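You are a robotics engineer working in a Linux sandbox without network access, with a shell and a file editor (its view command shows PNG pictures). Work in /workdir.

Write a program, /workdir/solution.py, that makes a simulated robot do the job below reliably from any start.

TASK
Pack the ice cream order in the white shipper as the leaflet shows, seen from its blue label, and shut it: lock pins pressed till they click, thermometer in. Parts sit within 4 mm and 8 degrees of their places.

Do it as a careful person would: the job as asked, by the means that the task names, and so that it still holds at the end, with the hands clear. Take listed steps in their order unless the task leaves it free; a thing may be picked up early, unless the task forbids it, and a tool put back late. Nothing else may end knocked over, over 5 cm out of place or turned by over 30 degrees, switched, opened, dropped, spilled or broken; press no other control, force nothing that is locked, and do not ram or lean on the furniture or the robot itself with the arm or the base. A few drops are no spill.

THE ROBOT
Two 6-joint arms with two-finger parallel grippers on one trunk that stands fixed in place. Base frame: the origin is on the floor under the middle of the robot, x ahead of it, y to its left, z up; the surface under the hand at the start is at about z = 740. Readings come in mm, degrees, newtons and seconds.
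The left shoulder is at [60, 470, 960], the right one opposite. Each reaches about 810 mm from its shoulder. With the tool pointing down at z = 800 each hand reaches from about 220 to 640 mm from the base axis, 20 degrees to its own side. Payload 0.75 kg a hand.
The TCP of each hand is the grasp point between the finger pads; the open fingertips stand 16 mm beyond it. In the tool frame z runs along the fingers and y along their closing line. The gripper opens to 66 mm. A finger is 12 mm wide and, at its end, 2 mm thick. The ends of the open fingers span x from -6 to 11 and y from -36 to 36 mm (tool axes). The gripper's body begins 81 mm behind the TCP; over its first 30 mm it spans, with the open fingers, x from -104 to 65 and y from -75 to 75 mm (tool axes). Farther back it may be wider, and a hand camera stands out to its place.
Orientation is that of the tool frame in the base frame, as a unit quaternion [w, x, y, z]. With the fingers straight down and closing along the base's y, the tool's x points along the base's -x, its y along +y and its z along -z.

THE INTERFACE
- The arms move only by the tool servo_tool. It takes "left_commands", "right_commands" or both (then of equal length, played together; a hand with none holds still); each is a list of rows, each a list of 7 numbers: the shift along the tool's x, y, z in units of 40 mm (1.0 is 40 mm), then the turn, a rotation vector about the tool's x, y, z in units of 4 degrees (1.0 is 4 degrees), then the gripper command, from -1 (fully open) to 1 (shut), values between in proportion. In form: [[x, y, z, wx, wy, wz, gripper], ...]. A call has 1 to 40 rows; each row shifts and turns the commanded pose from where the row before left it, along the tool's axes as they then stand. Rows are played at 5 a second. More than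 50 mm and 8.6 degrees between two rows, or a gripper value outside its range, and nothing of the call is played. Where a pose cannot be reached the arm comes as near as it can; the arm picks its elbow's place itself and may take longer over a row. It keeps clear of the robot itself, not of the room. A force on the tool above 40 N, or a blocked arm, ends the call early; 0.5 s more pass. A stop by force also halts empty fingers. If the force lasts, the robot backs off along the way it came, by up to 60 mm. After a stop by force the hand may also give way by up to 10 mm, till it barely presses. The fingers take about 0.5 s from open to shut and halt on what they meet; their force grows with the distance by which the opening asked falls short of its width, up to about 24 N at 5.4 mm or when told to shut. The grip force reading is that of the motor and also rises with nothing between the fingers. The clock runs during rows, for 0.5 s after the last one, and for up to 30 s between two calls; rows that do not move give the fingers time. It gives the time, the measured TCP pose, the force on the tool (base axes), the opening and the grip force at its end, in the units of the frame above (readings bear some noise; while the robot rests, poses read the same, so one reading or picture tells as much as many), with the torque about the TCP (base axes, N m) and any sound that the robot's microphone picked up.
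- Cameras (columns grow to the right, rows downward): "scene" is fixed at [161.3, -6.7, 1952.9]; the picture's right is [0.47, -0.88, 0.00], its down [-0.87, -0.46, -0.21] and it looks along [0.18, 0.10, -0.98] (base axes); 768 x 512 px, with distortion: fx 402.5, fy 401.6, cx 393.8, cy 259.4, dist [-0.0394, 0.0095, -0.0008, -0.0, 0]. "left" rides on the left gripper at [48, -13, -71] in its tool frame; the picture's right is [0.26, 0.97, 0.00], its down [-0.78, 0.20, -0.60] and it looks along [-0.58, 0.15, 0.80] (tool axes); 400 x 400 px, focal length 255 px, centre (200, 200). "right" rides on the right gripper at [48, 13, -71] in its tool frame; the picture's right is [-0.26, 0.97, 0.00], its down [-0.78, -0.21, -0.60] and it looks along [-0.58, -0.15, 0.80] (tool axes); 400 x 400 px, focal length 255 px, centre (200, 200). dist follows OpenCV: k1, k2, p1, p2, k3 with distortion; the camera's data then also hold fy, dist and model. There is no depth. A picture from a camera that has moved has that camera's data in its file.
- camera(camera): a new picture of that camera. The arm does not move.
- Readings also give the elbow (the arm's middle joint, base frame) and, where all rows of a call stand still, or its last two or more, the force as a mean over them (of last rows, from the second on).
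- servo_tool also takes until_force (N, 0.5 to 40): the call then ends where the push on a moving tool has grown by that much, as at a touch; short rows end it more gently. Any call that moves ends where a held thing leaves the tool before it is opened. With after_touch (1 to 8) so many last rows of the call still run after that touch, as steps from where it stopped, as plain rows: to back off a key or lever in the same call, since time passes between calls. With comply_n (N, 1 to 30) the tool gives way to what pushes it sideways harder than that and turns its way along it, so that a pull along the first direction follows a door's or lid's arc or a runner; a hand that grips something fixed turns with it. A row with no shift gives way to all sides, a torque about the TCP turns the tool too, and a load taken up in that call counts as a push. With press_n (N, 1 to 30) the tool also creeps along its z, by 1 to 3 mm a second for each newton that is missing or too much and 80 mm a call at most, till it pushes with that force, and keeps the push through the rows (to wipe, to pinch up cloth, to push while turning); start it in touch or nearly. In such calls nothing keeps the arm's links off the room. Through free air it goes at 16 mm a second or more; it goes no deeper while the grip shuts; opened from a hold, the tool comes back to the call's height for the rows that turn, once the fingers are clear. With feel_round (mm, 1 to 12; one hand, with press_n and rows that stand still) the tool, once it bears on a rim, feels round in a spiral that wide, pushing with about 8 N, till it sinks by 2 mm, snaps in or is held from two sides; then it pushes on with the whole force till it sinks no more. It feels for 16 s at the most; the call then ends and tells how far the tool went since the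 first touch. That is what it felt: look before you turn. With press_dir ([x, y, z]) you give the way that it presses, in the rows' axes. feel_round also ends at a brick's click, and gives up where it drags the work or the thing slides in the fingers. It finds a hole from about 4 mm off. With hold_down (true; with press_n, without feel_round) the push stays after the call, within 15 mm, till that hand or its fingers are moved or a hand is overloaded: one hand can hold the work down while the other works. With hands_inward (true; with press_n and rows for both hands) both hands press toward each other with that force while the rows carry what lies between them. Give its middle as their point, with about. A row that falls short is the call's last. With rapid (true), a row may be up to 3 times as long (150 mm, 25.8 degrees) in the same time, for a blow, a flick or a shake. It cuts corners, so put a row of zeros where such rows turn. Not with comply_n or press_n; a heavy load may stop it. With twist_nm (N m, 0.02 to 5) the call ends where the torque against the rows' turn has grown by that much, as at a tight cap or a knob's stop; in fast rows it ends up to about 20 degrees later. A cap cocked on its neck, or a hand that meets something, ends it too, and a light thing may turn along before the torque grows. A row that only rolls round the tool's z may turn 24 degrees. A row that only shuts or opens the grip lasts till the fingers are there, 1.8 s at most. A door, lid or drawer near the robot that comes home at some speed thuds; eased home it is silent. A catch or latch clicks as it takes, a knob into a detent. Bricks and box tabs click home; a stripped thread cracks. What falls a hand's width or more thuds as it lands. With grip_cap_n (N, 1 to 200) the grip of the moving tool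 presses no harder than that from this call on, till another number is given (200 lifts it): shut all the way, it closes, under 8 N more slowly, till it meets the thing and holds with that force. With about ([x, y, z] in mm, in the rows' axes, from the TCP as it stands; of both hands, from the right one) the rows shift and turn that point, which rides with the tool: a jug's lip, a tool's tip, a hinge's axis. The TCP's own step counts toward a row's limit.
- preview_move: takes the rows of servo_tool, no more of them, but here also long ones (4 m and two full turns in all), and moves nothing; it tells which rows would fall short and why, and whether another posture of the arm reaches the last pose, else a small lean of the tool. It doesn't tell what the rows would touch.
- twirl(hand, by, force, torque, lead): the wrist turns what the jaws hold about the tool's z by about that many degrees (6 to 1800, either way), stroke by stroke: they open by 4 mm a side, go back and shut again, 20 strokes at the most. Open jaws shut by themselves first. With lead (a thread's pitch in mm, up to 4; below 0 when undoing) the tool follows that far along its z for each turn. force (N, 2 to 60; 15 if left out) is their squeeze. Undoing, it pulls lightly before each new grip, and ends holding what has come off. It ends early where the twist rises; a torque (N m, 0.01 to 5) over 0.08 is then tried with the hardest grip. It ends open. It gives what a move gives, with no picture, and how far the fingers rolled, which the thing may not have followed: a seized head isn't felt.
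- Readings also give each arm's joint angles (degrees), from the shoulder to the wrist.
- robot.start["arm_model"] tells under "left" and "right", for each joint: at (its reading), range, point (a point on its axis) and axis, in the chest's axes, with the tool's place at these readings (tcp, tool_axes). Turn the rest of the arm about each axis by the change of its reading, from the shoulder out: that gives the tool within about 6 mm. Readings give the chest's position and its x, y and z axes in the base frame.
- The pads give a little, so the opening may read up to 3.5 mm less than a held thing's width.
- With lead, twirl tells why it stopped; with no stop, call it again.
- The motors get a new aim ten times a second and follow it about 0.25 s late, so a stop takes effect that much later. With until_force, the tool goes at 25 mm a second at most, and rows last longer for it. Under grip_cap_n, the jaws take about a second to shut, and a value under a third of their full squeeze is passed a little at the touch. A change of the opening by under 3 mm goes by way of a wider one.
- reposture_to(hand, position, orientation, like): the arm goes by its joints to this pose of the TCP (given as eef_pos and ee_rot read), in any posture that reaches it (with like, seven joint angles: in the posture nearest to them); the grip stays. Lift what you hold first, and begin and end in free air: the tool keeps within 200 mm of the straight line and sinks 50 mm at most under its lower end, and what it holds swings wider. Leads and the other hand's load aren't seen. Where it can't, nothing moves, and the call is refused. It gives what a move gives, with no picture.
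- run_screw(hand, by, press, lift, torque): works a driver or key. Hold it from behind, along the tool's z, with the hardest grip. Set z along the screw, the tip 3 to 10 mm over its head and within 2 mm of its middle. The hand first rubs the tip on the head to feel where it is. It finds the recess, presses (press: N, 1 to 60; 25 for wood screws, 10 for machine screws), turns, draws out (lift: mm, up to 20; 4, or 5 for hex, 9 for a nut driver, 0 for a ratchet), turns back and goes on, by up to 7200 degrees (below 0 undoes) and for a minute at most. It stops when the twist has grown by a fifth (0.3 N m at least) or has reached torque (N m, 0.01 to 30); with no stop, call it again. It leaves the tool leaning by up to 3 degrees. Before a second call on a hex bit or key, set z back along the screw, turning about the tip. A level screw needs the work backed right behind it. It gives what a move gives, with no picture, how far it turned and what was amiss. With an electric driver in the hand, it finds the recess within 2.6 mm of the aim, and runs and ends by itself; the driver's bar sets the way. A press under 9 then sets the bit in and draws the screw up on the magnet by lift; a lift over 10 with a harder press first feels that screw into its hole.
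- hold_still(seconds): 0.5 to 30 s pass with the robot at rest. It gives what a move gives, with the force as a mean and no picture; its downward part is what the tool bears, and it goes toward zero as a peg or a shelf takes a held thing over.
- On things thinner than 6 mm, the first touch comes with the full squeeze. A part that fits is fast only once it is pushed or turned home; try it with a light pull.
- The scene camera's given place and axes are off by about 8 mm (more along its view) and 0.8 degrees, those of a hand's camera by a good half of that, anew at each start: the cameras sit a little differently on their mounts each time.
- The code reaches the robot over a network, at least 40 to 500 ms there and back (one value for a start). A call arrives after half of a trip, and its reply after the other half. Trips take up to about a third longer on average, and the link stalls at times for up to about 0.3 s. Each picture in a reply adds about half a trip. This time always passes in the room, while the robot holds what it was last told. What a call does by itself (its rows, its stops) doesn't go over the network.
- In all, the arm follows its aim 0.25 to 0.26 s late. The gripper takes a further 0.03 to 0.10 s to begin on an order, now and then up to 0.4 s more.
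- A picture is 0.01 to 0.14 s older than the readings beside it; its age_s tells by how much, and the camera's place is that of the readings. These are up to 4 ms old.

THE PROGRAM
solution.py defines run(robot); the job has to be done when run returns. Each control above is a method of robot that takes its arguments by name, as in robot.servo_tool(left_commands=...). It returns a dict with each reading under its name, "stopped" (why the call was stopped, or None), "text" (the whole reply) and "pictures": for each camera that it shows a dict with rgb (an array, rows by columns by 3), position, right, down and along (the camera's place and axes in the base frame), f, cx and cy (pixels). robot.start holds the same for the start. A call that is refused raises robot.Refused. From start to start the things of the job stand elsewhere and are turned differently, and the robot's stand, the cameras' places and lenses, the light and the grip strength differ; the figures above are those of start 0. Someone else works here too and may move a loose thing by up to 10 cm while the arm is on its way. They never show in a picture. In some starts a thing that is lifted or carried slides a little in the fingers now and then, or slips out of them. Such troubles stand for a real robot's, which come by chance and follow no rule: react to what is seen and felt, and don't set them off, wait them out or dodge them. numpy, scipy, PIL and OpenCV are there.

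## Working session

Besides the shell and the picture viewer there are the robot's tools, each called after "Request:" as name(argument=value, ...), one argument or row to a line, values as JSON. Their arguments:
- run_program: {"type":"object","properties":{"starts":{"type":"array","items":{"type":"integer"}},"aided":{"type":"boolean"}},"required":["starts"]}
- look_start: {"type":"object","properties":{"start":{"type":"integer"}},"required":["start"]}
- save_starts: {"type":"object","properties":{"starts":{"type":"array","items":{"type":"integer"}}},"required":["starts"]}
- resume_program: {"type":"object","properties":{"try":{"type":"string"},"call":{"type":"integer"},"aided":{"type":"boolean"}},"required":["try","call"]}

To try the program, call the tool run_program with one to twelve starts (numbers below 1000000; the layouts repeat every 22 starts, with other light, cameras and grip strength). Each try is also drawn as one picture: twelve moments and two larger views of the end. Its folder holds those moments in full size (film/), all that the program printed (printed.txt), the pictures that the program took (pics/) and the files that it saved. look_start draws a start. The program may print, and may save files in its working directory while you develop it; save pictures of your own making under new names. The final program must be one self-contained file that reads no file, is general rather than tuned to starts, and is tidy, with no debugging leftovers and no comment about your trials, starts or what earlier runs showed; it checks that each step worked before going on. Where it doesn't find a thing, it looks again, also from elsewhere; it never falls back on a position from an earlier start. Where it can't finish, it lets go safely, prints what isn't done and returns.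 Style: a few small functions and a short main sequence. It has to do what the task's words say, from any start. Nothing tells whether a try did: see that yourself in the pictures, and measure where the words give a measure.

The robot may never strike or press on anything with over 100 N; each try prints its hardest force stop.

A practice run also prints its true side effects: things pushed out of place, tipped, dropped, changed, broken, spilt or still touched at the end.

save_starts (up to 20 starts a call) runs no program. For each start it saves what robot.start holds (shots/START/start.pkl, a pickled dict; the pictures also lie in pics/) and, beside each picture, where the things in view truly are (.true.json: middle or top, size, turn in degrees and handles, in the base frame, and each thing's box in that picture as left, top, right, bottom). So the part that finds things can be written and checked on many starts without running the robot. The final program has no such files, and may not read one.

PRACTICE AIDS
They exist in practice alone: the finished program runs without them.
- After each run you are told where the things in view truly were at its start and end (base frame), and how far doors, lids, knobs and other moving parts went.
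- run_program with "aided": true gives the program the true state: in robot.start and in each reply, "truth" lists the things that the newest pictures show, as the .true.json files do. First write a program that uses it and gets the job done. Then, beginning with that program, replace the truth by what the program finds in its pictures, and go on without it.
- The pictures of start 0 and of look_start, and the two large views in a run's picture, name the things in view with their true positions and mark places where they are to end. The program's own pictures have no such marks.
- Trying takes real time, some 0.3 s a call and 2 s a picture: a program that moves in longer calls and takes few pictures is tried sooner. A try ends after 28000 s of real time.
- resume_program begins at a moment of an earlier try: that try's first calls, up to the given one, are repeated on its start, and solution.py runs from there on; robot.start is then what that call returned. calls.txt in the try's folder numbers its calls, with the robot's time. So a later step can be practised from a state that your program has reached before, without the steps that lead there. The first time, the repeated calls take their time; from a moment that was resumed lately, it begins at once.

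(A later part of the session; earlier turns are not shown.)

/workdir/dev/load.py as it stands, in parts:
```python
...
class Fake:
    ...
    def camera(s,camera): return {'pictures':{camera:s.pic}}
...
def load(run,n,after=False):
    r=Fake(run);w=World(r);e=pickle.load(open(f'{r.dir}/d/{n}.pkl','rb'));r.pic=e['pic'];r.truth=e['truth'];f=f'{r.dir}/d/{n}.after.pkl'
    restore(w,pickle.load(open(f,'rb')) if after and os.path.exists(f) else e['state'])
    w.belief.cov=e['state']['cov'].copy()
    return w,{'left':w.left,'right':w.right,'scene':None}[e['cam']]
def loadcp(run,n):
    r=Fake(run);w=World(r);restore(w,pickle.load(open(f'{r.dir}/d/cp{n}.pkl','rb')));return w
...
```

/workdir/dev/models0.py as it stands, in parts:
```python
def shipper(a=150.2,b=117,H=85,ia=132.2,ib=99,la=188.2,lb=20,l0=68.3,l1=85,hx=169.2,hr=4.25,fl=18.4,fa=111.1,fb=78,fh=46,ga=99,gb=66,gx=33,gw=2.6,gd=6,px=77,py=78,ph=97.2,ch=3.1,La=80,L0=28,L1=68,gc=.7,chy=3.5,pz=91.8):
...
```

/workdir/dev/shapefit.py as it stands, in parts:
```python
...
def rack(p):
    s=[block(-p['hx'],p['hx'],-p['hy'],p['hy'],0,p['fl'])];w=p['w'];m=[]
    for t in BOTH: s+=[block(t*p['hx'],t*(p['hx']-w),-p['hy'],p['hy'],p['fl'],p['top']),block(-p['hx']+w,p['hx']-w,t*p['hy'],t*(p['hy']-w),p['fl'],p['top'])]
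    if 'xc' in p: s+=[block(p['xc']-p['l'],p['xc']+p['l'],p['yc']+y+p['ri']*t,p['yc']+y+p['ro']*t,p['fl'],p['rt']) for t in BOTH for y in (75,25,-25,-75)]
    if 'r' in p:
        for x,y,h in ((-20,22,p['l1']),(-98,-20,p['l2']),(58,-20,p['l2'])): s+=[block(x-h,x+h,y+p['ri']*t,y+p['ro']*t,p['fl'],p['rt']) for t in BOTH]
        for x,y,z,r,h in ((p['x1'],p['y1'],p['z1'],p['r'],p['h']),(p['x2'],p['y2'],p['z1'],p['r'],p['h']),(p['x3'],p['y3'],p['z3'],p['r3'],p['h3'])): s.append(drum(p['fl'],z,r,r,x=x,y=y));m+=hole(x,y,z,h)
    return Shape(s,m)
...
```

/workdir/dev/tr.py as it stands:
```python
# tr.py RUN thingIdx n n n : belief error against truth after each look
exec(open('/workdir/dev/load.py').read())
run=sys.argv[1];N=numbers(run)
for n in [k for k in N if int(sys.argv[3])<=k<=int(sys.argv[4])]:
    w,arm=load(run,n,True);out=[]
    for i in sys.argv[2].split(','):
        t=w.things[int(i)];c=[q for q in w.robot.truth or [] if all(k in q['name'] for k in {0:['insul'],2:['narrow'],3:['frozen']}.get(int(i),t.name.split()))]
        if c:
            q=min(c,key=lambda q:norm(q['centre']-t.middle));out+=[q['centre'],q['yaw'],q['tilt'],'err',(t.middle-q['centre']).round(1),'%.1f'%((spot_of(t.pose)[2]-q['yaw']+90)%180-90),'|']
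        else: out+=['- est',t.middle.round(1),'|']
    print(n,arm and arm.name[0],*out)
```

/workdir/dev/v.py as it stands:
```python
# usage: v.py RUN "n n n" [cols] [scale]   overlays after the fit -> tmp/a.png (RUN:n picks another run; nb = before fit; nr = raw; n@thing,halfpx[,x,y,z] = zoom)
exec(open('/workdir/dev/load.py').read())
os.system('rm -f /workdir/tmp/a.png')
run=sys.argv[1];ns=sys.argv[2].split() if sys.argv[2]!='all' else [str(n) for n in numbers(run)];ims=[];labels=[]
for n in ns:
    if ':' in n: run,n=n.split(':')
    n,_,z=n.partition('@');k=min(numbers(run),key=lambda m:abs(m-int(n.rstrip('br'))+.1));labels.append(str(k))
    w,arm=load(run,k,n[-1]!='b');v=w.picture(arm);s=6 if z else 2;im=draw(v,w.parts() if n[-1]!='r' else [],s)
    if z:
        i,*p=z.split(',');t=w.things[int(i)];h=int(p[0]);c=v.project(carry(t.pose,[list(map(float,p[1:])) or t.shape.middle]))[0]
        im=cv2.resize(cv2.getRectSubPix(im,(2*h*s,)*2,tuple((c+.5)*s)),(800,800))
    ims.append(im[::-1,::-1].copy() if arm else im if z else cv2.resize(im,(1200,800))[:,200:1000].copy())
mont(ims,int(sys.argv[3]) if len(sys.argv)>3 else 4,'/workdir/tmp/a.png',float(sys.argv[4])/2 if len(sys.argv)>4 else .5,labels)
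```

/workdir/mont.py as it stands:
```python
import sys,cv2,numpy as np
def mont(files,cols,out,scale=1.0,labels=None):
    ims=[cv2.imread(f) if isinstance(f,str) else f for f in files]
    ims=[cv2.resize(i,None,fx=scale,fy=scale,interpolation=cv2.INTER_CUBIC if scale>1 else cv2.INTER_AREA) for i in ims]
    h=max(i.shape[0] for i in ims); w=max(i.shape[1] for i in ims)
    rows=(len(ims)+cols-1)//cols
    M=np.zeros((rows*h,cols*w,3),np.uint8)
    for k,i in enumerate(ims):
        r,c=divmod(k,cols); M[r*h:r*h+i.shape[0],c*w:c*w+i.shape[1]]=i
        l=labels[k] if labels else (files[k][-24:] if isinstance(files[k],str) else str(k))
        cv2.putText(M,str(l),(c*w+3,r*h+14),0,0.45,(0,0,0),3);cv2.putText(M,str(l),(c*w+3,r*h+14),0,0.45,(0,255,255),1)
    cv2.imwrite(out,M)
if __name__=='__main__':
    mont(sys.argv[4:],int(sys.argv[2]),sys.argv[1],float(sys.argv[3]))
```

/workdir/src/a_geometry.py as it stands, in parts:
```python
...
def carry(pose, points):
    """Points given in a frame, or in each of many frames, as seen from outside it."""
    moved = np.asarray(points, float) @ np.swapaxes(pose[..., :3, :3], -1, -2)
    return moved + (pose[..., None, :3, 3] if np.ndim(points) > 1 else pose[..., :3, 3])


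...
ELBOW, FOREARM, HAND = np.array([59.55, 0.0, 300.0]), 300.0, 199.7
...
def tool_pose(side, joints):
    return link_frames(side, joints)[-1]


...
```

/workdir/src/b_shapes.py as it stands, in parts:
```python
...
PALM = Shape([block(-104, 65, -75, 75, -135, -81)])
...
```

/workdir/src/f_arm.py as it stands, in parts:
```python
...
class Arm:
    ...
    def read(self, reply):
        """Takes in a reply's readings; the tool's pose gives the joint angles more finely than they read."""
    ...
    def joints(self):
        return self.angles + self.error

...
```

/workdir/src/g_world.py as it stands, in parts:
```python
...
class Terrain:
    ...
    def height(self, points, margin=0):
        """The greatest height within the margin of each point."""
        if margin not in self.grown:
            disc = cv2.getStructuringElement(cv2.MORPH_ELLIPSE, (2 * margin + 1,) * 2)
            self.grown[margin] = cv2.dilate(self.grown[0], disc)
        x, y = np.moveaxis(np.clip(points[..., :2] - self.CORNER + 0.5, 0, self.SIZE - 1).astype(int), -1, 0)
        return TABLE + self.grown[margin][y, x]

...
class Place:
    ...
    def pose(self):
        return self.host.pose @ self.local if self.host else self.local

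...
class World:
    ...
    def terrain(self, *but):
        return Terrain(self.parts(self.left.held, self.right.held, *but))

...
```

```bash
cd /workdir && cat dev/c.sh; grep -nE "candidates lock|candidates therm|lopi1[78]" runs/027_start45/notes.txt | sed -E 's/  */ /g' | sed -E 's/ (sh0|li1|dira2|brtr3|lodi4|shdi[56]|icbr[0-9]+|[a-z]{2}cu[0-9]+):[0-9]+!?//g' | cut -c1-190 | head -70; python dev/tr.py 027_start45 17,18 0 340 | head -30
```

```text
#!/bin/bash
# c.sh RUN from to [drop]  : notes between two call numbers
awk -v a=$2 -v b=$3 '{n=substr($1,2)+0} n>=a&&n<=b' /workdir/runs/$1/notes.txt | grep -Ev "${4:-CHECK|misfit|REPLY.*stopped}" | sed -E 's/  */ /g; s/\[ /[/g; s/(\.[0-9])[0-9]/\1/g; s/^\[([0-9]+) [0-9]+s\]/\1/' | cut -c1-170 | head -${5:-45}
33:[44 134s] candidates lock pin (0.45, array([323., 174., 764.]), 1.0) (0.42, array([338., 90., 764.]), 1.0) (0.19, array([345., 79., 772.]), 1.0)
34:[46 141s] look L lopi17:92
35:[46 141s] candidates lock pin (0.45, array([338., 89., 764.]), 1.0) (0.22, array([331., 101., 764.]), 1.0) (0.16, array([343., 72., 773.]), 1.0)
36:[48 147s] look L lopi18:98 lopi17:100
37:[48 147s] candidates thermometer (0.32, array([335., 300., 759.]), 0.0) (0.28, array([305., 834., 759.]), 0.0) (0.25, array([781., 611., 769.]), -1.0)
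88:[114 287s] look S th19:94 lopi17:87
90:[116 289s] look S th19:94 lopi17:87
97:[123 309s] look L lopi18:92
98:[125 312s] look L lopi17:98
133:[166 386s] look L lopi18:0! lopi17:50!
134:[168 389s] look L lopi17:50!
184:[225 485s] look L th19:54! lopi17:89 lopi18:0!
217:[265 562s] look R lopi18:0! lopi17:93
218:[267 566s] look L lopi17:81 th19:65
219:[269 571s] look R lopi17:86 th19:70
220:[269 571s] candidates lock pin (0.13, array([330., 186., 750.]), 0.0) (0.08, array([336., 196., 764.]), -1.0) (0.06, array([409., 117., 773.]), 1.0)
221:[272 585s] look L lopi17:94 th19:93 lopi18:16!
222:[272 585s] candidates lock pin (0.1, array([523., 280., 768.]), 0.0) (0.07, array([460., 309., 860.]), -1.0) (0.06, array([301., 270., 764.]), 1.0)
223:[274 591s] look L th19:84 lopi17:92
224:[274 591s] candidates lock pin (0.11, array([505., 170., 768.]), 0.0) (0.07, array([433., 165., 780.]), 1.0) (0.06, array([305., 266., 764.]), 1.0)
225:[276 596s] look L lopi18:0!
226:[276 596s] candidates lock pin (0.1, array([496., 182., 768.]), 0.0) (0.1, array([611., 75., 835.]), 0.0) (0.08, array([601., 77., 835.]), 0.0)
229:[282 610s] look L th19:81 lopi17:85
230:[284 614s] look L th19:85 lopi17:95
237:[299 660s] look S th19:92 lopi17:95
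238:[299 660s] candidates lock pin (0.14, array([263., 104., 750.]), 0.0) (0.13, array([260., 106., 750.]), 0.0) (0.13, array([283., -75., 764.]), -1.0)
239:[301 680s] look R lopi18:0! th19:81 lopi17:93
240:[301 680s] candidates lock pin (0.1, array([339., 204., 766.]), 0.0) (0.09, array([237., 151., 750.]), 0.0) (0.08, array([338., 200., 764.]), 1.0)
241:[303 686s] look R lopi18:0! th19:72 lopi17:97
242:[303 686s] candidates lock pin (0.1, array([335., 188., 758.]), 0.0) (0.09, array([320., 225., 750.]), 0.0) (0.07, array([384., 101., 772.]), -1.0)
243:[305 693s] look R lopi18:0!
244:[305 693s] candidates lock pin (0.1, array([244., 26., 750.]), 0.0) (0.09, array([391., -26., 758.]), 0.0) (0.09, array([462., -59., 758.]), 0.0)
245:[307 701s] look R th19:64 lopi17:27!
247:[311 711s] look L th19:83 lopi17:94
248:[313 716s] look L th19:90 lopi17:92
249:[315 721s] look L th19:88 lopi17:66
255:[328 758s] look S th19:94 lopi17:94
256:[328 758s] candidates lock pin (0.14, array([322., 155., 750.]), 0.0) (0.14, array([321., 134., 750.]), 0.0) (0.13, array([330., 152., 764.]), -1.0)
257:[330 779s] look L lopi18:15! lopi17:99
258:[330 779s] candidates lock pin (0.1, array([536., 147., 768.]), 0.0) (0.07, array([464., 166., 764.]), 1.0) (0.06, array([513., 262., 782.]), -1.0)
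259:[332 786s] look L lopi18:0! lopi17:85 th19:92
260:[332 786s] candidates lock pin (0.12, array([534., 202., 768.]), 0.0) (0.09, array([507., 203., 768.]), 0.0) (0.06, array([487., 197., 848.]), -1.0)
261:[334 793s] look L lopi17:95 lopi18:48!
262:[334 793s] candidates lock pin (0.1, array([505., 177., 768.]), 0.0) (0.09, array([481., -51., 758.]), 0.0) (0.07, array([531., 50., 835.]), 0.0)
265:[335 793s] look S th19:91 lopi17:89
267:[337 800s] look L lopi18:31! lopi17:95
268:[339 805s] look L th19:87 lopi17:92
269:[341 810s] look R th19:73 lopi17:97
270:[341 810s] candidates lock pin (0.11, array([302., 315., 750.]), 0.0) (0.11, array([252., 137., 764.]), -1.0) (0.1, array([274., 174., 750.]), 0.0)
271:[343 818s] look L th19:82 lopi18:0!
272:[343 818s] candidates lock pin (0.13, array([305., 312., 750.]), 0.0) (0.12, array([269., 338., 750.]), 0.0) (0.09, array([296., 323., 750.]), 0.0)
273:[345 824s] look L lopi18:0! lopi17:88
274:[345 824s] candidates lock pin (0.08, array([325., 171., 766.]), 0.0) (0.07, array([448., 137., 750.]), 0.0) (0.06, array([466., 354., 848.]), 1.0)
275:[347 830s] look L lopi18:4! th19:92 lopi17:99
276:[347 830s] candidates lock pin (0.1, array([495., 297., 847.]), 0.0) (0.1, array([470., 131., 835.]), 0.0) (0.06, array([372., 127., 780.]), -1.0)
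279:[353 844s] look L th19:82 lopi17:85
280:[355 849s] look L th19:86 lopi17:97
284:[363 867s] look L lopi17:97
287:[370 890s] look S th19:95 lopi17:100
288:[370 890s] candidates lock pin (0.18, array([258., 120., 764.]), -1.0) (0.15, array([259., 123., 764.]), 1.0) (0.15, array([260., 113., 750.]), 0.0)
289:[373 912s] look R lopi18:0! th19:65 lopi17:98
290:[373 912s] candidates lock pin (0.11, array([344., 224., 750.]), 0.0) (0.1, array([339., 210., 764.]), -1.0) (0.07, array([331., 188., 764.]), 1.0)
291:[375 917s] look R lopi18:0! th19:75 lopi17:97
292:[375 917s] candidates lock pin (0.1, array([313., 290., 788.]), 0.0) (0.09, array([306., 262., 764.]), 1.0) (0.09, array([336., 208., 764.]), -1.0)
293:[377 923s] look R lopi18:0! th19:77 lopi17:98
294:[377 923s] candidates lock pin (0.1, array([337., 205., 758.]), 0.0) (0.08, array([340., 201., 764.]), 1.0) (0.06, array([232., 327., 764.]), 1.0)
297:[383 940s] look L lopi17:92
298:[385 945s] look L th19:92 lopi17:87
299:[387 950s] look L th19:84 lopi17:89
305:[400 988s] look S th19:94 lopi17:89
5 None - est [ 0.   0.  23.5] | - est [ 0.   0.  23.5] |
7 l - est [ 0.   0.  23.5] | - est [ 0.   0.  23.5] |
8 l - est [ 0.   0.  23.5] | - est [ 0.   0.  23.5] |
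10 l - est [ 0.   0.  23.5] | - est [ 0.   0.  23.5] |
12 l - est [ 0.   0.  23.5] | - est [ 0.   0.  23.5] |
14 l - est [ 0.   0.  23.5] | - est [ 0.   0.  23.5] |
16 l - est [ 0.   0.  23.5] | - est [ 0.   0.  23.5] |
18 l - est [ 0.   0.  23.5] | - est [ 0.   0.  23.5] |
21 r - est [ 0.   0.  23.5] | - est [ 0.   0.  23.5] |
22 r - est [ 0.   0.  23.5] | - est [ 0.   0.  23.5] |
24 r - est [ 0.   0.  23.5] | - est [ 0.   0.  23.5] |
26 r - est [ 0.   0.  23.5] | - est [ 0.   0.  23.5] |
28 r - est [ 0.   0.  23.5] | - est [ 0.   0.  23.5] |
30 r - est [ 0.   0.  23.5] | - est [ 0.   0.  23.5] |
32 r - est [ 0.   0.  23.5] | - est [ 0.   0.  23.5] |
34 r - est [ 0.   0.  23.5] | - est [ 0.   0.  23.5] |
36 r - est [ 0.   0.  23.5] | - est [ 0.   0.  23.5] |
38 r - est [ 0.   0.  23.5] | - est [ 0.   0.  23.5] |
40 r - est [ 0.   0.  23.5] | - est [ 0.   0.  23.5] |
42 r - est [ 0.   0.  23.5] | - est [ 0.   0.  23.5] |
44 r - est [ 0.   0.  23.5] | - est [ 0.   0.  23.5] |
46 l - est [322.  172.7 763.4] | - est [ 0.   0.  23.5] |
48 l - est [321.8 173.2 764.1] | - est [336.7  89.6 763.4] |
50 l - est [321.9 173.4 764.2] | - est [336.7  89.8 763.4] |
52 l - est [321.8 173.3 764.2] | - est [336.7  89.7 763.5] |
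54 r - est [322.1 173.6 764.2] | - est [337.1  90.1 763.4] |
55 None - est [322.1 173.7 764.2] | - est [337.1  90.1 763.4] |
58 l - est [322.3 173.5 764.2] | - est [337.2  90.  763.5] |
60 l - est [322.3 173.5 764.2] | - est [337.2  90.  763.5] |
67 None - est [322.3 173.5 764.2] | - est [337.2  90.  763.5] |Exception ignored on flushing sys.stdout:
BrokenPipeError: [Errno 32] Broken pipe
```

View /workdir/runs/027_start45/film.png

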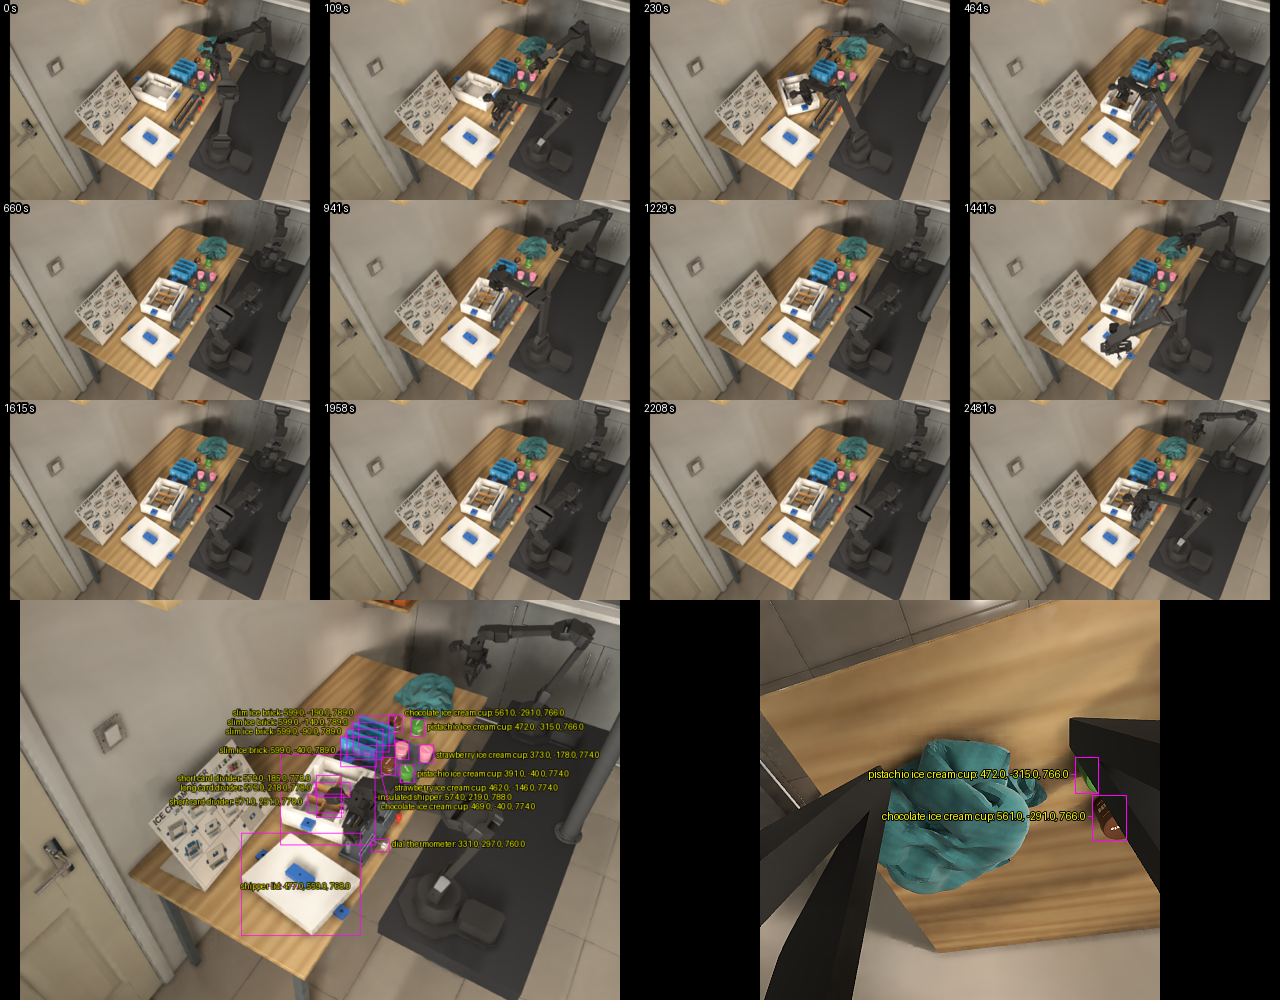

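```bash
cd /workdir && python dev/v.py 027_start45 "125 133 166 225 267 269 301 303" 4 0.8 2>&1 | head; ls runs/027_start45/d | grep -v after | sort -n | tr '\n' ' ' | cut -c1-700
```

```text
cp102.pkl cp121.pkl cp162.pkl cp163.pkl cp222.pkl cp223.pkl cp262.pkl cp334.pkl cp407.pkl cp479.pkl cp55.pkl cp551.pkl cp624.pkl cp698.pkl cp773.pkl cp845.pkl moves.pkl start.pkl 5.pkl 7.pkl 8.pkl 10.pkl 12.pkl 14.pkl 16.pkl 18.pkl 21.pkl 22.pkl 24.pkl 26.pkl 28.pkl 30.pkl 32.pkl 34.pkl 36.pkl 38.pkl 40.pkl 42.pkl 44.pkl 46.pkl 48.pkl 50.pkl 52.pkl 54.pkl 55.pkl 58.pkl 60.pkl 67.pkl 69.pkl 71.pkl 73.pkl 75.pkl 77.pkl 79.pkl 81.pkl 83.pkl 85.pkl 87.pkl 89.pkl 91.pkl 93.pkl 95.pkl 97.pkl 102.pkl 104.pkl 106.pkl 114.pkl 116.pkl 121.pkl 123.pkl 125.pkl 136.pkl 137.pkl 139.pkl 140.pkl 150.pkl 151.pkl 161.pkl 162.pkl 163.pkl 166.pkl 168.pkl 176.pkl 177.pkl 179.pkl 180.pkl 193.pkl 194.pkl 196.pkl 1
```

```bash
cd /workdir && python dev/v.py 027_start45 "125@17,70 166@17,70 225@17,70 267@17,50 269@17,50 301@17,70 303@17,70 332@17,70" 4 1 2>&1 | head
```

```text
(no output)
```

View /workdir/tmp/a.png

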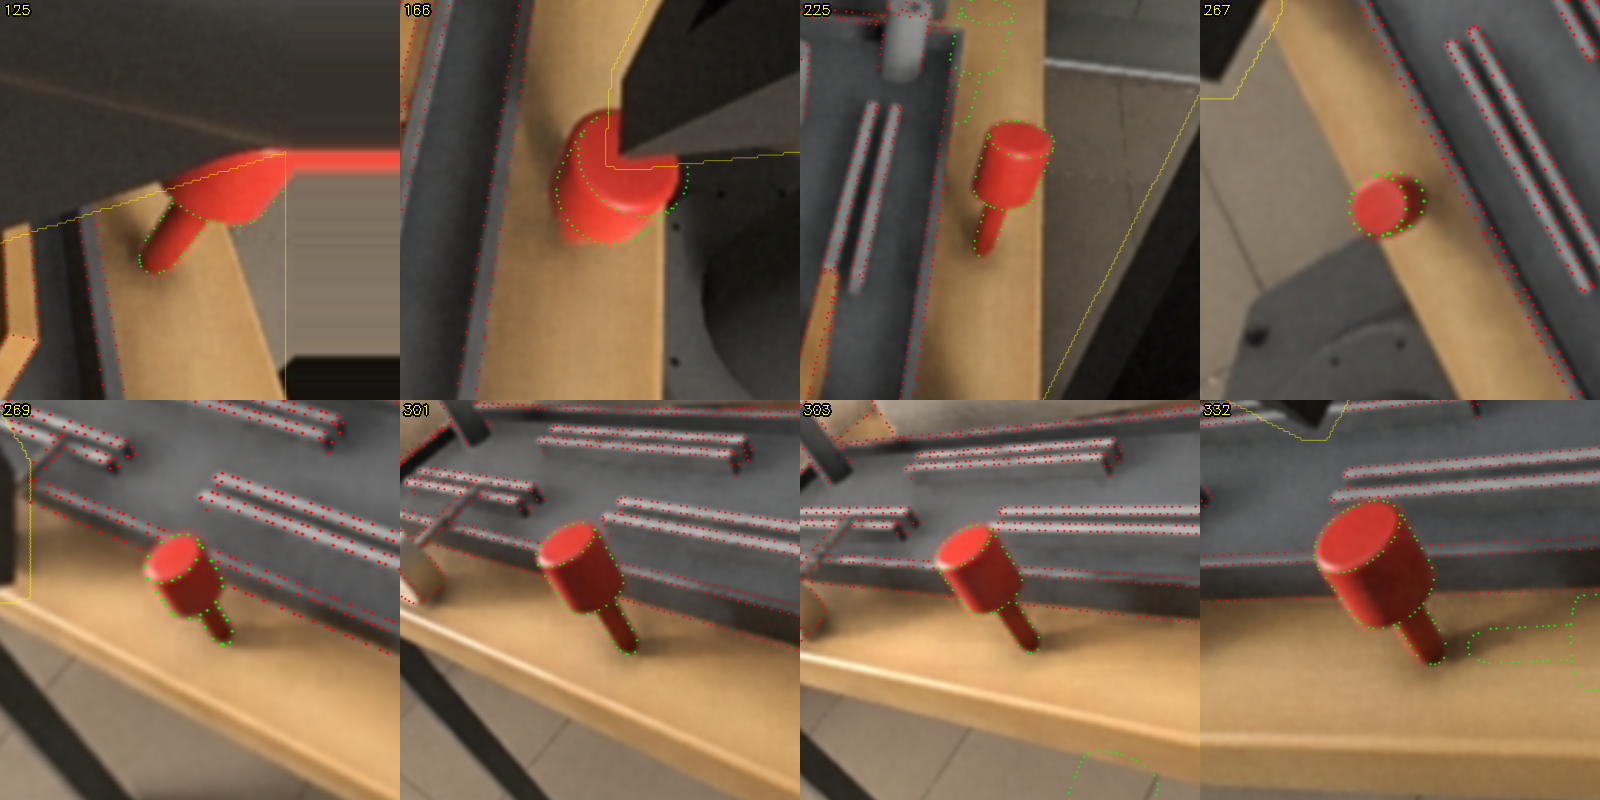

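```bash
cd /workdir && dev/c.sh 027_start45 100 170 "CHECK|misfit|lower" 50; grep -E "heard" runs/027_start45/notes.txt | head; python dev/v.py 027_start45 "48@18,70 123@18,90 166@18,120 55@18,50 102@18,50 121@18,50 162@18,50 222@18,50" 4 1 2>&1 | head
```

```text
102 look L sh0:87 li1:100
102 berth [586.0 218.0 -80.8] [40.0] [579.7 220.3 -83.2] [23.7 -24.4 -24.4]
104 look L sh0:88 brtr3:89 icbr7:79
106 look L sh0:82 brtr3:93 icbr7:83
110 at grasp [0.2 0.5 0.2 0.1 -0.0 -0.0] [46. 58. 46. -28. 60. 66.]
112 gripped 17.9
114 look S sh0:87 li1:91 dira2:74 lodi4:91 shdi5:96 picu15:83 shdi6:91 th19:94 chcu13:72 brtr3:74 stcu12:78 lopi17:87
114 dragged [0.2 0.0 -0.1 -0.0 0.1 0.0] [-0.3 -0.4 0.3 0.0 -0.1 0.0] 17.9
116 look S sh0:85 li1:93 dira2:74 lodi4:91 shdi5:97 shdi6:97 picu15:89 th19:94 chcu13:81 brtr3:69 stcu12:73 lopi17:87
116 dragged [0.1 -0.3 -0.1 -0.0 0.1 -0.1] [0.3 -0.5 -0.1 0.1 -0.1 0.2] 17.9
121 look L sh0:83 brtr3:95 icbr7:46!
121 berth [579.5 220.6 -83.3] [16.3] [579.5 220.6 -83.3] [0. -47.9 -47.9]
121 plan long divider left 0.5 start 0.1 1
123 look L sh0:79 dira2:89 brtr3:88 lodi4:91 shdi6:97 icbr8:98 icbr9:96 icbr10:76 icbr7:98 picu16:99 chcu14:92 stcu11:78 stcu12:83 picu15:68 shdi5:100 lopi18:92 chcu13:60
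125 look L dira2:99 lodi4:94 sh0:83 brtr3:65 chcu14:94 shdi6:100 stcu11:90 shdi5:98 icbr8:78 picu16:95 icbr9:95 picu15:62 lopi17:98 icbr10:79 chcu13:58 stcu12:75 icbr7:73
130 at grasp [2.3 -2.1 1.8 0.3 0.2 0.1 ] [29. 28. 108. 14. 40. -71.]
132 REPLY servo_tool {'heard': 'thud'}
132 gripped 2.8
133 stop seat 0.2 0
136 look R sh0:89 dira2:58 li1:94 lodi4:93
137 look L sh0:85 icbr7:76 lodi4:88
139 look R sh0:88 dira2:56 li1:92 lodi4:90
140 look L sh0:74 icbr7:73 lodi4:94
142 over [0. 0.8 -0.9 0.0 0.0 -0.0] in hand [-2.2 -0.0 -1.8 -0.1 -0.2 -0.1 ] [23. 50. 54. 9. 72. -63.]
150 look R sh0:90 dira2:62 li1:97 lodi4:93
151 look L sh0:66 icbr7:88 lodi4:84
151 entered [1.0 1.1 17.8 0.4 1.1 -0.1]
161 look R sh0:90 lodi4:93 dira2:62 li1:93
162 look L sh0:88 lodi4:94 icbr7:81 icbr8:79 icbr9:78 icbr10:65 picu15:62 stcu11:88 brtr3:93 chcu14:79
162 VERDICT long divider [1.1 0.8 0. ] tilt 0
163 look S sh0:84 li1:90 dira2:70 brtr3:60 shdi5:91 lodi4:59 stcu12:74 stcu11:82 icbr8:95 th19:94 icbr9:85 icbr10:100
163 plan short divider left 0.1 start 0.0 2
166 look L dira2:96 brtr3:73 shdi6:98 sh0:40! picu16:79 chcu14:91 icbr7:81 stcu12:88 stcu11:93 lopi18:0! lopi17:50! icbr8:82 icbr9:97 icbr10:100 picu15:100
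168 look L dira2:87 shdi6:96 brtr3:87 picu16:93 lopi17:50! sh0:44! chcu14:88 stcu12:93
170 at grasp [0.2 0.3 -0.3 -0.1 0.0 -0.1] [43. 30. 103. -0. 47. -47.]
[132 324s] REPLY servo_tool {'heard': 'thud'}
```

View /workdir/tmp/a.png

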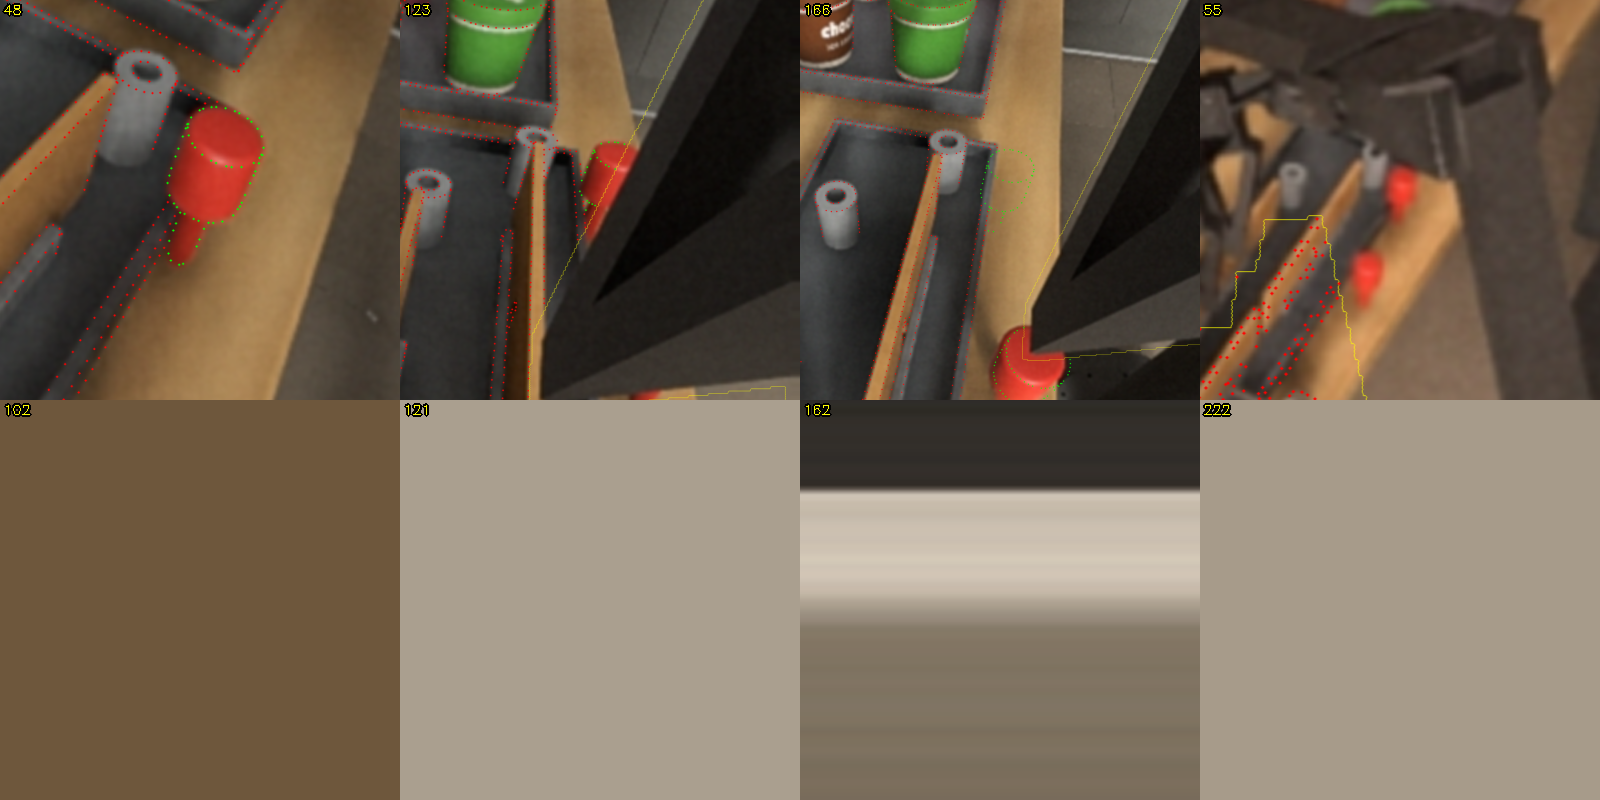

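```bash
cd /workdir && sed -n '122,134p' runs/027_start45/calls.txt | cut -c1-200; cat > tmp/m.py <<'E'
exec(open('/workdir/dev/load.py').read())
M=pickle.load(open('/workdir/runs/027_start45/d/moves.pkl','rb'))
for i,(side,learn,start,goal,got,ways,lead,fr) in enumerate(M):
    if side==1 and abs(goal-[29,28,108,14,40,-71]).max()<9:
        print(i,(goal-start).round(2),(got-goal).round(2),ways,(tool_pose(1,got)-tool_pose(1,goal))[:3,3].round(1))
E
python tmp/m.py | head -20; python dev/v.py 027_start45 "123 125" 2 2
```

```text
122 309.1 s servo_tool
123 309.4 s camera
124 312.2 s servo_tool
125 312.4 s camera
126 315.0 s servo_tool
127 316.8 s servo_tool
128 318.4 s servo_tool
129 319.9 s servo_tool
130 321.4 s servo_tool
131 322.8 s servo_tool
132 324.1 s servo_tool
133 326.3 s servo_tool
134 332.1 s servo_tool
60 [ 0.8   4.9   1.89  1.25 -6.63 -1.12] [-0.11 -0.18 -0.16 -0.05  0.27 -0.28] [ 1.  1.  1.  1. -1. -1.] [1.  0.3 1.9]
61 [ 0.1   3.8   0.81  1.08 -4.43 -1.22] [-0.12  0.11 -0.7  -0.08  0.56 -0.06] [ 1.  1.  1.  1. -1. -1.] [ 2.8 -0.8  1.8]
62 [ 0.09 -0.12  0.71  0.08 -0.57  0.06] [-0.08  0.12 -0.64  0.02 -0.02 -0.14] [ 1. -1.  1.  1. -1.  1.] [ 4.  -1.7  1.6]
63 [ 0.12 -0.29  1.19  0.08 -0.36  0.04] [ 0.04  0.1  -0.09 -0.13 -0.19  0.12] [ 1. -1.  1.  1. -1.  0.] [ 0.8 -0.4 -0.4]
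64 [-0.04 -0.1   0.09  0.13  0.19 -0.12] [ 0.05 -0.1   0.21 -0.09 -0.1   0.04] [ 0. -1.  1.  1.  1. -1.] [-0.9  0.4 -0.1]
65 [-0.08  0.24 -0.61  0.02  0.35  0.02] [-0.1   0.13  0.22 -0.03  0.06 -0.23] [-1.  1. -1.  0.  1.  0.] [-1.5  1.7 -1.8]
66 [ 0.   -2.39 -0.34 -0.7   2.67  0.93] [ 0.    0.03  0.13  0.15 -0.29 -0.14] [ 0. -1. -1. -1.  1.  1.] [-0.1 -0.2 -0.6]
```

View /workdir/tmp/a.png

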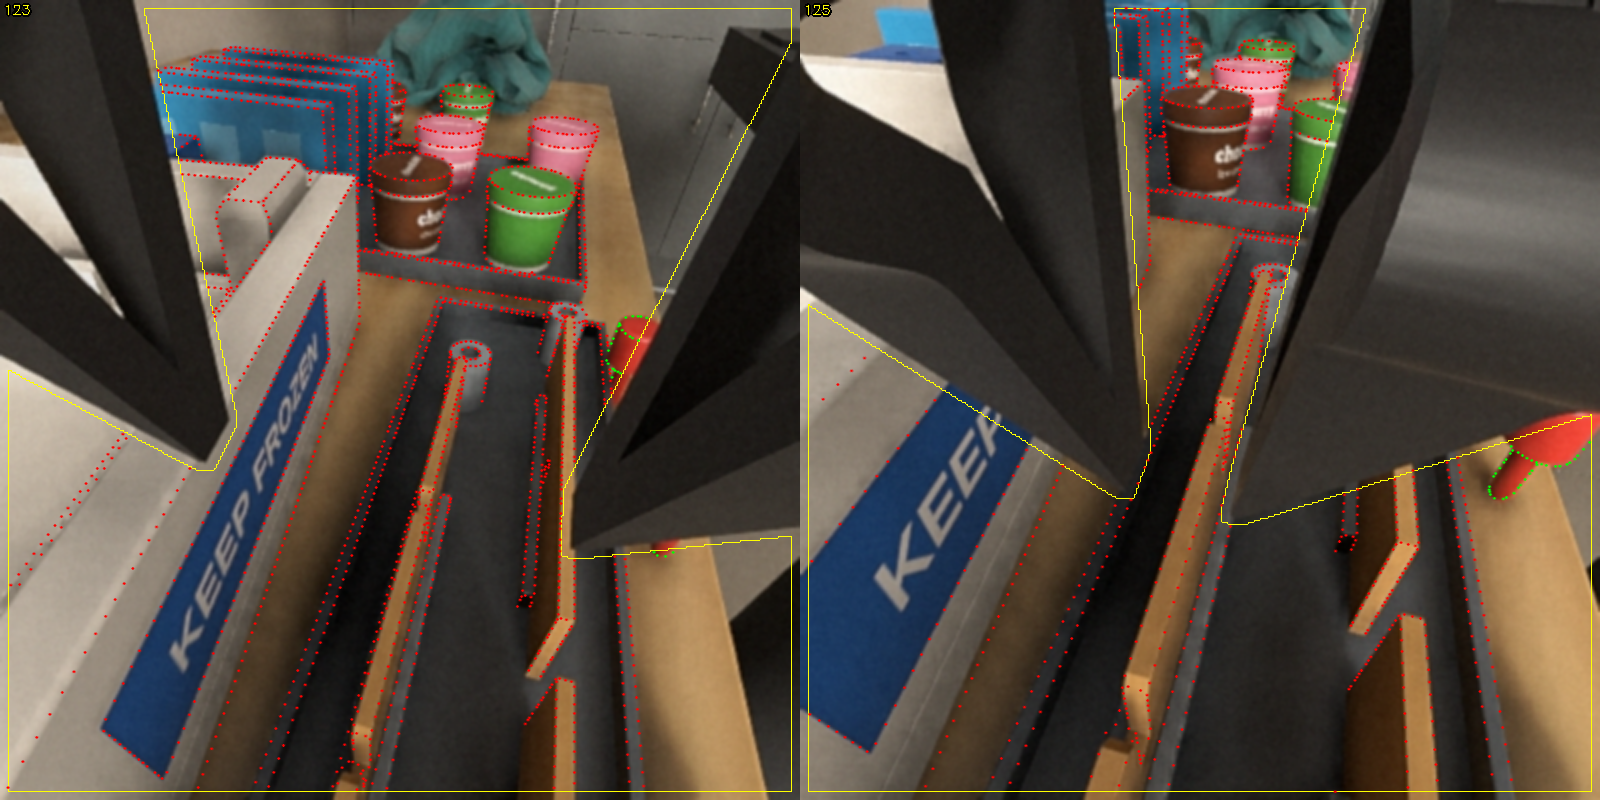

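```bash
cd /workdir && cat dev/load.py | head -40; cat > tmp/m.py <<'E'
exec(open('/workdir/dev/load.py').read())
import glob,re
rows=[]
for r in sorted(glob.glob('/workdir/runs/0[12][4-9]_*')):
    cps=sorted(int(re.findall(r'cp(\d+)',f)[0]) for f in glob.glob(r+'/d/cp*.pkl'))
    if not cps or cps[0]>120: continue
    try: w=loadcp(r.split('/')[-1],cps[0])
    except Exception as e: continue
    s=int(r.split('start')[1]);o=''
    for p in w.pins+[w.thermometer]:
        t=w.terrain(p);loc=carry(inv(w.rack.pose),p.pose[:3,3])
        near=next((m for m in (4,6,8,10,15,20,30,50) if t.height(p.pose[:3,3],m)>p.pose[2,3]+4),99)
        o+=' | %s up%.0f %s'%(loc.round().astype(int),p.pose[2,2],'sock' if loc[2]>6 and near==4 and p.pose[2,2]>.9 else 'near %d'%near)
    rows.append((s%22,s,o))
for r in sorted(rows): print(*r)
E
python tmp/m.py | head -40
```

```text
import glob,sys,pickle,time,json,os
sys.path.insert(0,'/workdir')
from mont import mont
for _f in sorted(glob.glob('/workdir/src/*.py')): exec(compile(open(_f).read(),_f,'exec'))
np.set_printoptions(precision=2,suppress=True,linewidth=170)
def draw(view,items,s=2,screens=()):
    im=cv2.resize(np.clip(view.image[:,:,::-1],0,255).astype(np.uint8),None,fx=s,fy=s,interpolation=cv2.INTER_CUBIC)
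    c,_=cv2.findContours(cv2.resize(view.clear.astype(np.uint8),None,fx=s,fy=s),cv2.RETR_LIST,cv2.CHAIN_APPROX_NONE);cv2.drawContours(im,c,-1,(0,255,255),1)
    for k,(shape,pose,*col) in enumerate(items):
        m=Marks(view,shape,pose,[(a[0],a[1]) for j,a in enumerate(items) if j!=k],2000)
        for u in view.project(carry(pose,m.points[:m.count])): cv2.circle(im,tuple(np.round(((u+.5)*s-.5)*16).astype(int)),12 if s<3 else 30,col[0] if col else (0,255,0) if shape is PIN.shape else (0,0,255),-1,cv2.LINE_AA,4)
    return im
exec(open('/workdir/dev/hooks.py').read())
class Fake:
    def __init__(s,run):
        s.dir=glob.glob(f'/workdir/runs/{run}')[0];s.start=pickle.load(open(s.dir+'/d/start.pkl','rb'));s.truth=s.start.get('truth')
    def camera(s,camera): return {'pictures':{camera:s.pic}}
def seen(w,view): print(" ".join(f"{tag(w, t)}:{s * 100:.0f}" for t, s in view.shares.items() if s is not None))
def load(run,n,after=False):
    r=Fake(run);w=World(r);e=pickle.load(open(f'{r.dir}/d/{n}.pkl','rb'));r.pic=e['pic'];r.truth=e['truth'];f=f'{r.dir}/d/{n}.after.pkl'
    restore(w,pickle.load(open(f,'rb')) if after and os.path.exists(f) else e['state'])
    w.belief.cov=e['state']['cov'].copy()
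    return w,{'left':w.left,'right':w.right,'scene':None}[e['cam']]
def loadcp(run,n):
    r=Fake(run);w=World(r);restore(w,pickle.load(open(f'{r.dir}/d/cp{n}.pkl','rb')));return w
def numbers(run): return sorted(int(os.path.basename(f)[:-4]) for f in glob.glob(f'/workdir/runs/{run}/d/[0-9]*.pkl') if 'after' not in f)
def scatter(x,y,c,title,w=400,h=260):
    im=np.full((h,w,3),255,np.uint8);x=np.array(x,float);y=np.array(y,float);(x0,x1),(y0,y1)=(x.min(),x.max()),np.percentile(y,[0.3,99.7])
    for a,b,k in zip(x,y,c): cv2.circle(im,(int(40+(a-x0)/(x1-x0)*(w-50)),int(h-20-(b-y0)/(y1-y0)*(h-40))),2,(0,0,220) if k>0 else (220,0,0) if k<0 else (0,160,0),-1)
    for t,p in ((title,(60,12)),('%.1f'%y1,(0,24)),('%.1f'%y0,(0,h-20)),('%.1f'%((y0+y1)/2),(0,h//2)),('%.1f'%x0,(35,h-4)),('%.1f'%x1,(w-45,h-4))): cv2.putText(im,t,p,0,.42,(0,0,0))
    return im
0 0  | [ 84 -60  -1] up1 near 15 | [112  55   0] up1 near 8 | [-154   26    9] up1 sock
0 0  | [ 85 -59  -1] up1 near 15 | [113  57  -1] up1 near 10 | [-153   20    8] up1 sock
1 23  | [ 49 -66   0] up1 near 20 | [132 -52   0] up1 near 6 | [-77 -24  19] up-0 near 4
1 45  | [ 49 -66   1] up1 near 20 | [133 -52   0] up1 near 6 | [-76 -24  21] up-0 near 4
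2 46  | [159  48  15] up1 near 30 | [195  53  -1] up1 near 20 | [-152   24    9] up1 sock
3 3  | [-81 -61   2] up1 near 15 | [495 -30  -1] up1 near 50 | [-151   23    9] up1 sock
4 4  | [-14 -80  -1] up1 near 50 | [216 -66   0] up1 near 30 | [-589  -40   18] up0 near 99
4 4  | [214 -67  -1] up1 near 30 | [-15 -81   0] up1 near 50 | [-112  167   59] up-1 near 30
5 5  | [261 -59  -1] up1 near 20 | [522 116  -2] up1 near 50 | [-177  -78   58] up-1 near 99
5 49  | [522 115  -1] up1 near 50 | [260 -61   0] up1 near 30 | [-180  -78   58] up-1 near 99
6 6  | [ 73 -56  -1] up1 near 8 | [493 -39  -1] up1 near 50 | [-159   84   59] up-1 near 50
6 6  | [482 -29   1] up1 near 4 | [494 -39   0] up1 near 8 | [-158   84   58] up-1 near 50
7 7  | [146  23   6] up1 near 30 | [219 -75  -1] up1 near 50 | [-152   24    8] up1 sock
11 11  | [188  11   0] up1 near 8 | [164 -58  -1] up1 near 15 | [-145   49   21] up-0 near 20
12 12  | [525  68  -1] up1 near 99 | [145 -75  -1] up1 near 30 | [-267  113   59] up-1 near 99
12 34  | [142 -77   0] up1 near 30 | [525  64  -1] up1 near 99 | [-267  114   59] up-1 near 99
15 37  | [254 -73  -1] up1 near 50 | [196 -29   0] up1 near 20 | [-164   23   19] up-0 near 4
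16 16  | [149 -58   0] up1 near 15 | [-160   12    7] up1 near 8 | [-50 -75  58] up-1 near 99
16 38  | [152 -58   0] up1 near 10 | [-161   10    8] up1 near 10 | [-49 -75  59] up-1 near 99
16 60  | [150 -58   0] up1 near 10 | [-161   10    8] up1 near 10 | [-48 -75  58] up-1 near 99
17 17  | [154  37   8] up1 near 6 | [ 99 -69  -1] up1 near 30 | [-238  -35   58] up-1 near 99
18 18  | [389 -72  -1] up1 near 50 | [155 -75  -1] up1 near 30 | [-151   23    9] up1 sock
19 19  | [-64 -71  -1] up1 near 30 | [167 -63   0] up1 near 20 | [-139  -86   29] up-0 near 99
20 42  | [325 -73  -1] up1 near 50 | [-12 -57  -1] up1 near 10 | [-50 -67  20] up-0 near 30
```

```bash
cd /workdir && dev/c.sh 027_start49 905 945 "CHECK|misfit|lower" 32; echo; dev/c.sh 027_start60 880 920 "CHECK|misfit|lower" 32
```

```text
906 gripped 18.2
907 stop seat 3.4 0
910 look L brtr3:80 li1:98 dira2:97 lopi17:95 sh0:98
911 look R li1:100 sh0:100 lopi17:96
913 look L brtr3:79 li1:99 dira2:100 lopi17:100 sh0:99
914 look R li1:100 sh0:100 lopi17:93
916 MISHAP something is in the right hand's way
917 look S dira2:85 brtr3:74 sh0:98 li1:98
917 stop seat 6.1 0
919 look L brtr3:80 li1:99 dira2:97 lopi17:100 sh0:99
920 look R li1:99 sh0:99 lopi17:95
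922 look L brtr3:77 li1:99 dira2:97 lopi17:64 sh0:99
923 look R li1:97 sh0:97 lopi17:95
928 MISHAP something is in the right hand's way
929 look S dira2:85 brtr3:75 sh0:87 li1:87
929 stop seat 6.9 0
931 look L brtr3:76 li1:99 dira2:98 lopi17:68 sh0:99
932 look R li1:95 sh0:95 lopi17:93
934 look L brtr3:77 li1:99 dira2:97 lopi17:100 sh0:99
935 look R li1:100 sh0:100 brtr3:37! lopi17:95
940 over [-3.1 -1.4 5.6 1.4 4.2 0.6] in hand [2.3 0.3 -0.8 1.0 -9.9 -0.3] [47. 64. 26. -8. 46. 14.]

880 pressed 10 [1. -0.3 2.5]
886 look R li1:100 sh0:100 dira2:40! lopi17:96
886 VERDICT lock pin [-0.1 -0.6 -0.5 ] tilt 0
887 look S dira2:81 brtr3:71 li1:94 sh0:94 th19:97
887 plan thermometer left 23.2 start 1.6 119
890 look L th19:77 dira2:72
892 look L th19:81 dira2:71
893 REPLY servo_tool {'the left wrist leant on something, up to 27 N': ''}
893 MISHAP something is in the left hand's way
894 REPLY servo_tool {'the left wrist leant on something, up to 24 N': ''}
895 REPLY servo_tool {'the left wrist leant on something, up to 22 N': ''}
898 look S brtr3:77 dira2:82 li1:90 th19:70 sh0:90 lopi17:83 lopi18:100
898 plan thermometer left 26.1 start 1.5 119
900 look L th19:84 dira2:66
902 look L th19:91 dira2:75
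903 REPLY servo_tool {'the left wrist leant on something, up to 33 N': '', 'hardest press of base, trunk or arm so far': '33 N'}
903 MISHAP something is in the left hand's way
904 REPLY servo_tool {'the left wrist leant on something, up to 30 N': '', 'hardest press of base, trunk or arm so far': '33 N'}
905 REPLY servo_tool {'the left wrist leant on something, up to 27 N': '', 'hardest press of base, trunk or arm so far': '33 N'}
906 REPLY servo_tool {'hardest press of base, trunk or arm so far': '33 N'}
907 REPLY servo_tool {'hardest press of base, trunk or arm so far': '33 N'}
908 look S brtr3:77 dira2:83 li1:93 th19:66 sh0:93 lopi17:92 lopi18:100
908 plan thermometer left 28.5 start 1.5 119
909 REPLY servo_tool {'hardest press of base, trunk or arm so far': '33 N'}
910 look L dira2:56 sh0:99 brtr3:43! th19:58 li1:99
911 REPLY servo_tool {'hardest press of base, trunk or arm so far': '33 N'}
912 look L dira2:59 th19:82 sh0:40!
913 REPLY servo_tool {'hardest press of base, trunk or arm so far': '33 N'}
913 at grasp [-0.5 0.4 0.5 -0.0 -0.0 -0.3] [61. 26. 107. -0. 47. 31.]
914 REPLY servo_tool {'hardest press of base, trunk or arm so far': '33 N'}
915 REPLY servo_tool {'hardest press of base, trunk or arm so far': '33 N'}
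915 gripped 4.2
```

```bash
cd /workdir && grep -l "leant" runs/*/notes.txt | head -20; grep -h "leant" runs/02[45]*/notes.txt | cut -c1-120 | head; cat > tmp/m.py <<'E'
exec(open('/workdir/dev/load.py').read())
for n in (893,903):
    w=loadcp('027_start60',n);a=w.left;print(a.joints.round(1));print(a.pose.round(2))
    print('palm corners',carry(a.pose,PALM.corners).round());print('wrist',carry(a.pose,[0,0,-HAND]), 'cam',a.camera.pose[:3,3])
print(w.thermometer.middle,w.shipper.middle,w.rack.middle)
E
python tmp/m.py | head -50; python dev/v.py 027_start60 "892 902 912 898" 4 1
```

```text
runs/027_start60/notes.txt
[  46.7   48.5   80.7   30.1   84.2 -147.1]
[[  0.73  -0.02  -0.68 264.16]
 [ -0.03  -1.    -0.   107.92]
 [ -0.68   0.02  -0.73 778.68]
 [  0.     0.     0.     1.  ]]
palm corners [[282. 186. 947.]
 [405. 182. 831.]
 [402.  32. 835.]
 [279.  36. 950.]
 [245. 186. 907.]
 [368. 181. 792.]
 [366.  31. 795.]
 [242.  36. 910.]]
wrist [400.54 108.61 924.55] cam [355.78 120.35 800.54]
[  46.9   48.8   80.4   29.9   85.  -147.4]
[[  0.72  -0.03  -0.69 262.26]
 [ -0.04  -1.     0.01 108.77]
 [ -0.69   0.02  -0.72 778.33]
 [  0.     0.     0.     1.  ]]
palm corners [[283. 186. 946.]
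 [405. 180. 830.]
 [400.  30. 833.]
 [278.  36. 949.]
 [245. 187. 907.]
 [368. 181. 791.]
 [363.  31. 793.]
 [240.  37. 910.]]
wrist [400.   106.92 922.92] cam [354.23 119.8  799.38]
[254.66 117.41 769.77] [514.44  88.94 788.5 ] [326.95  69.17 767.  ]
```

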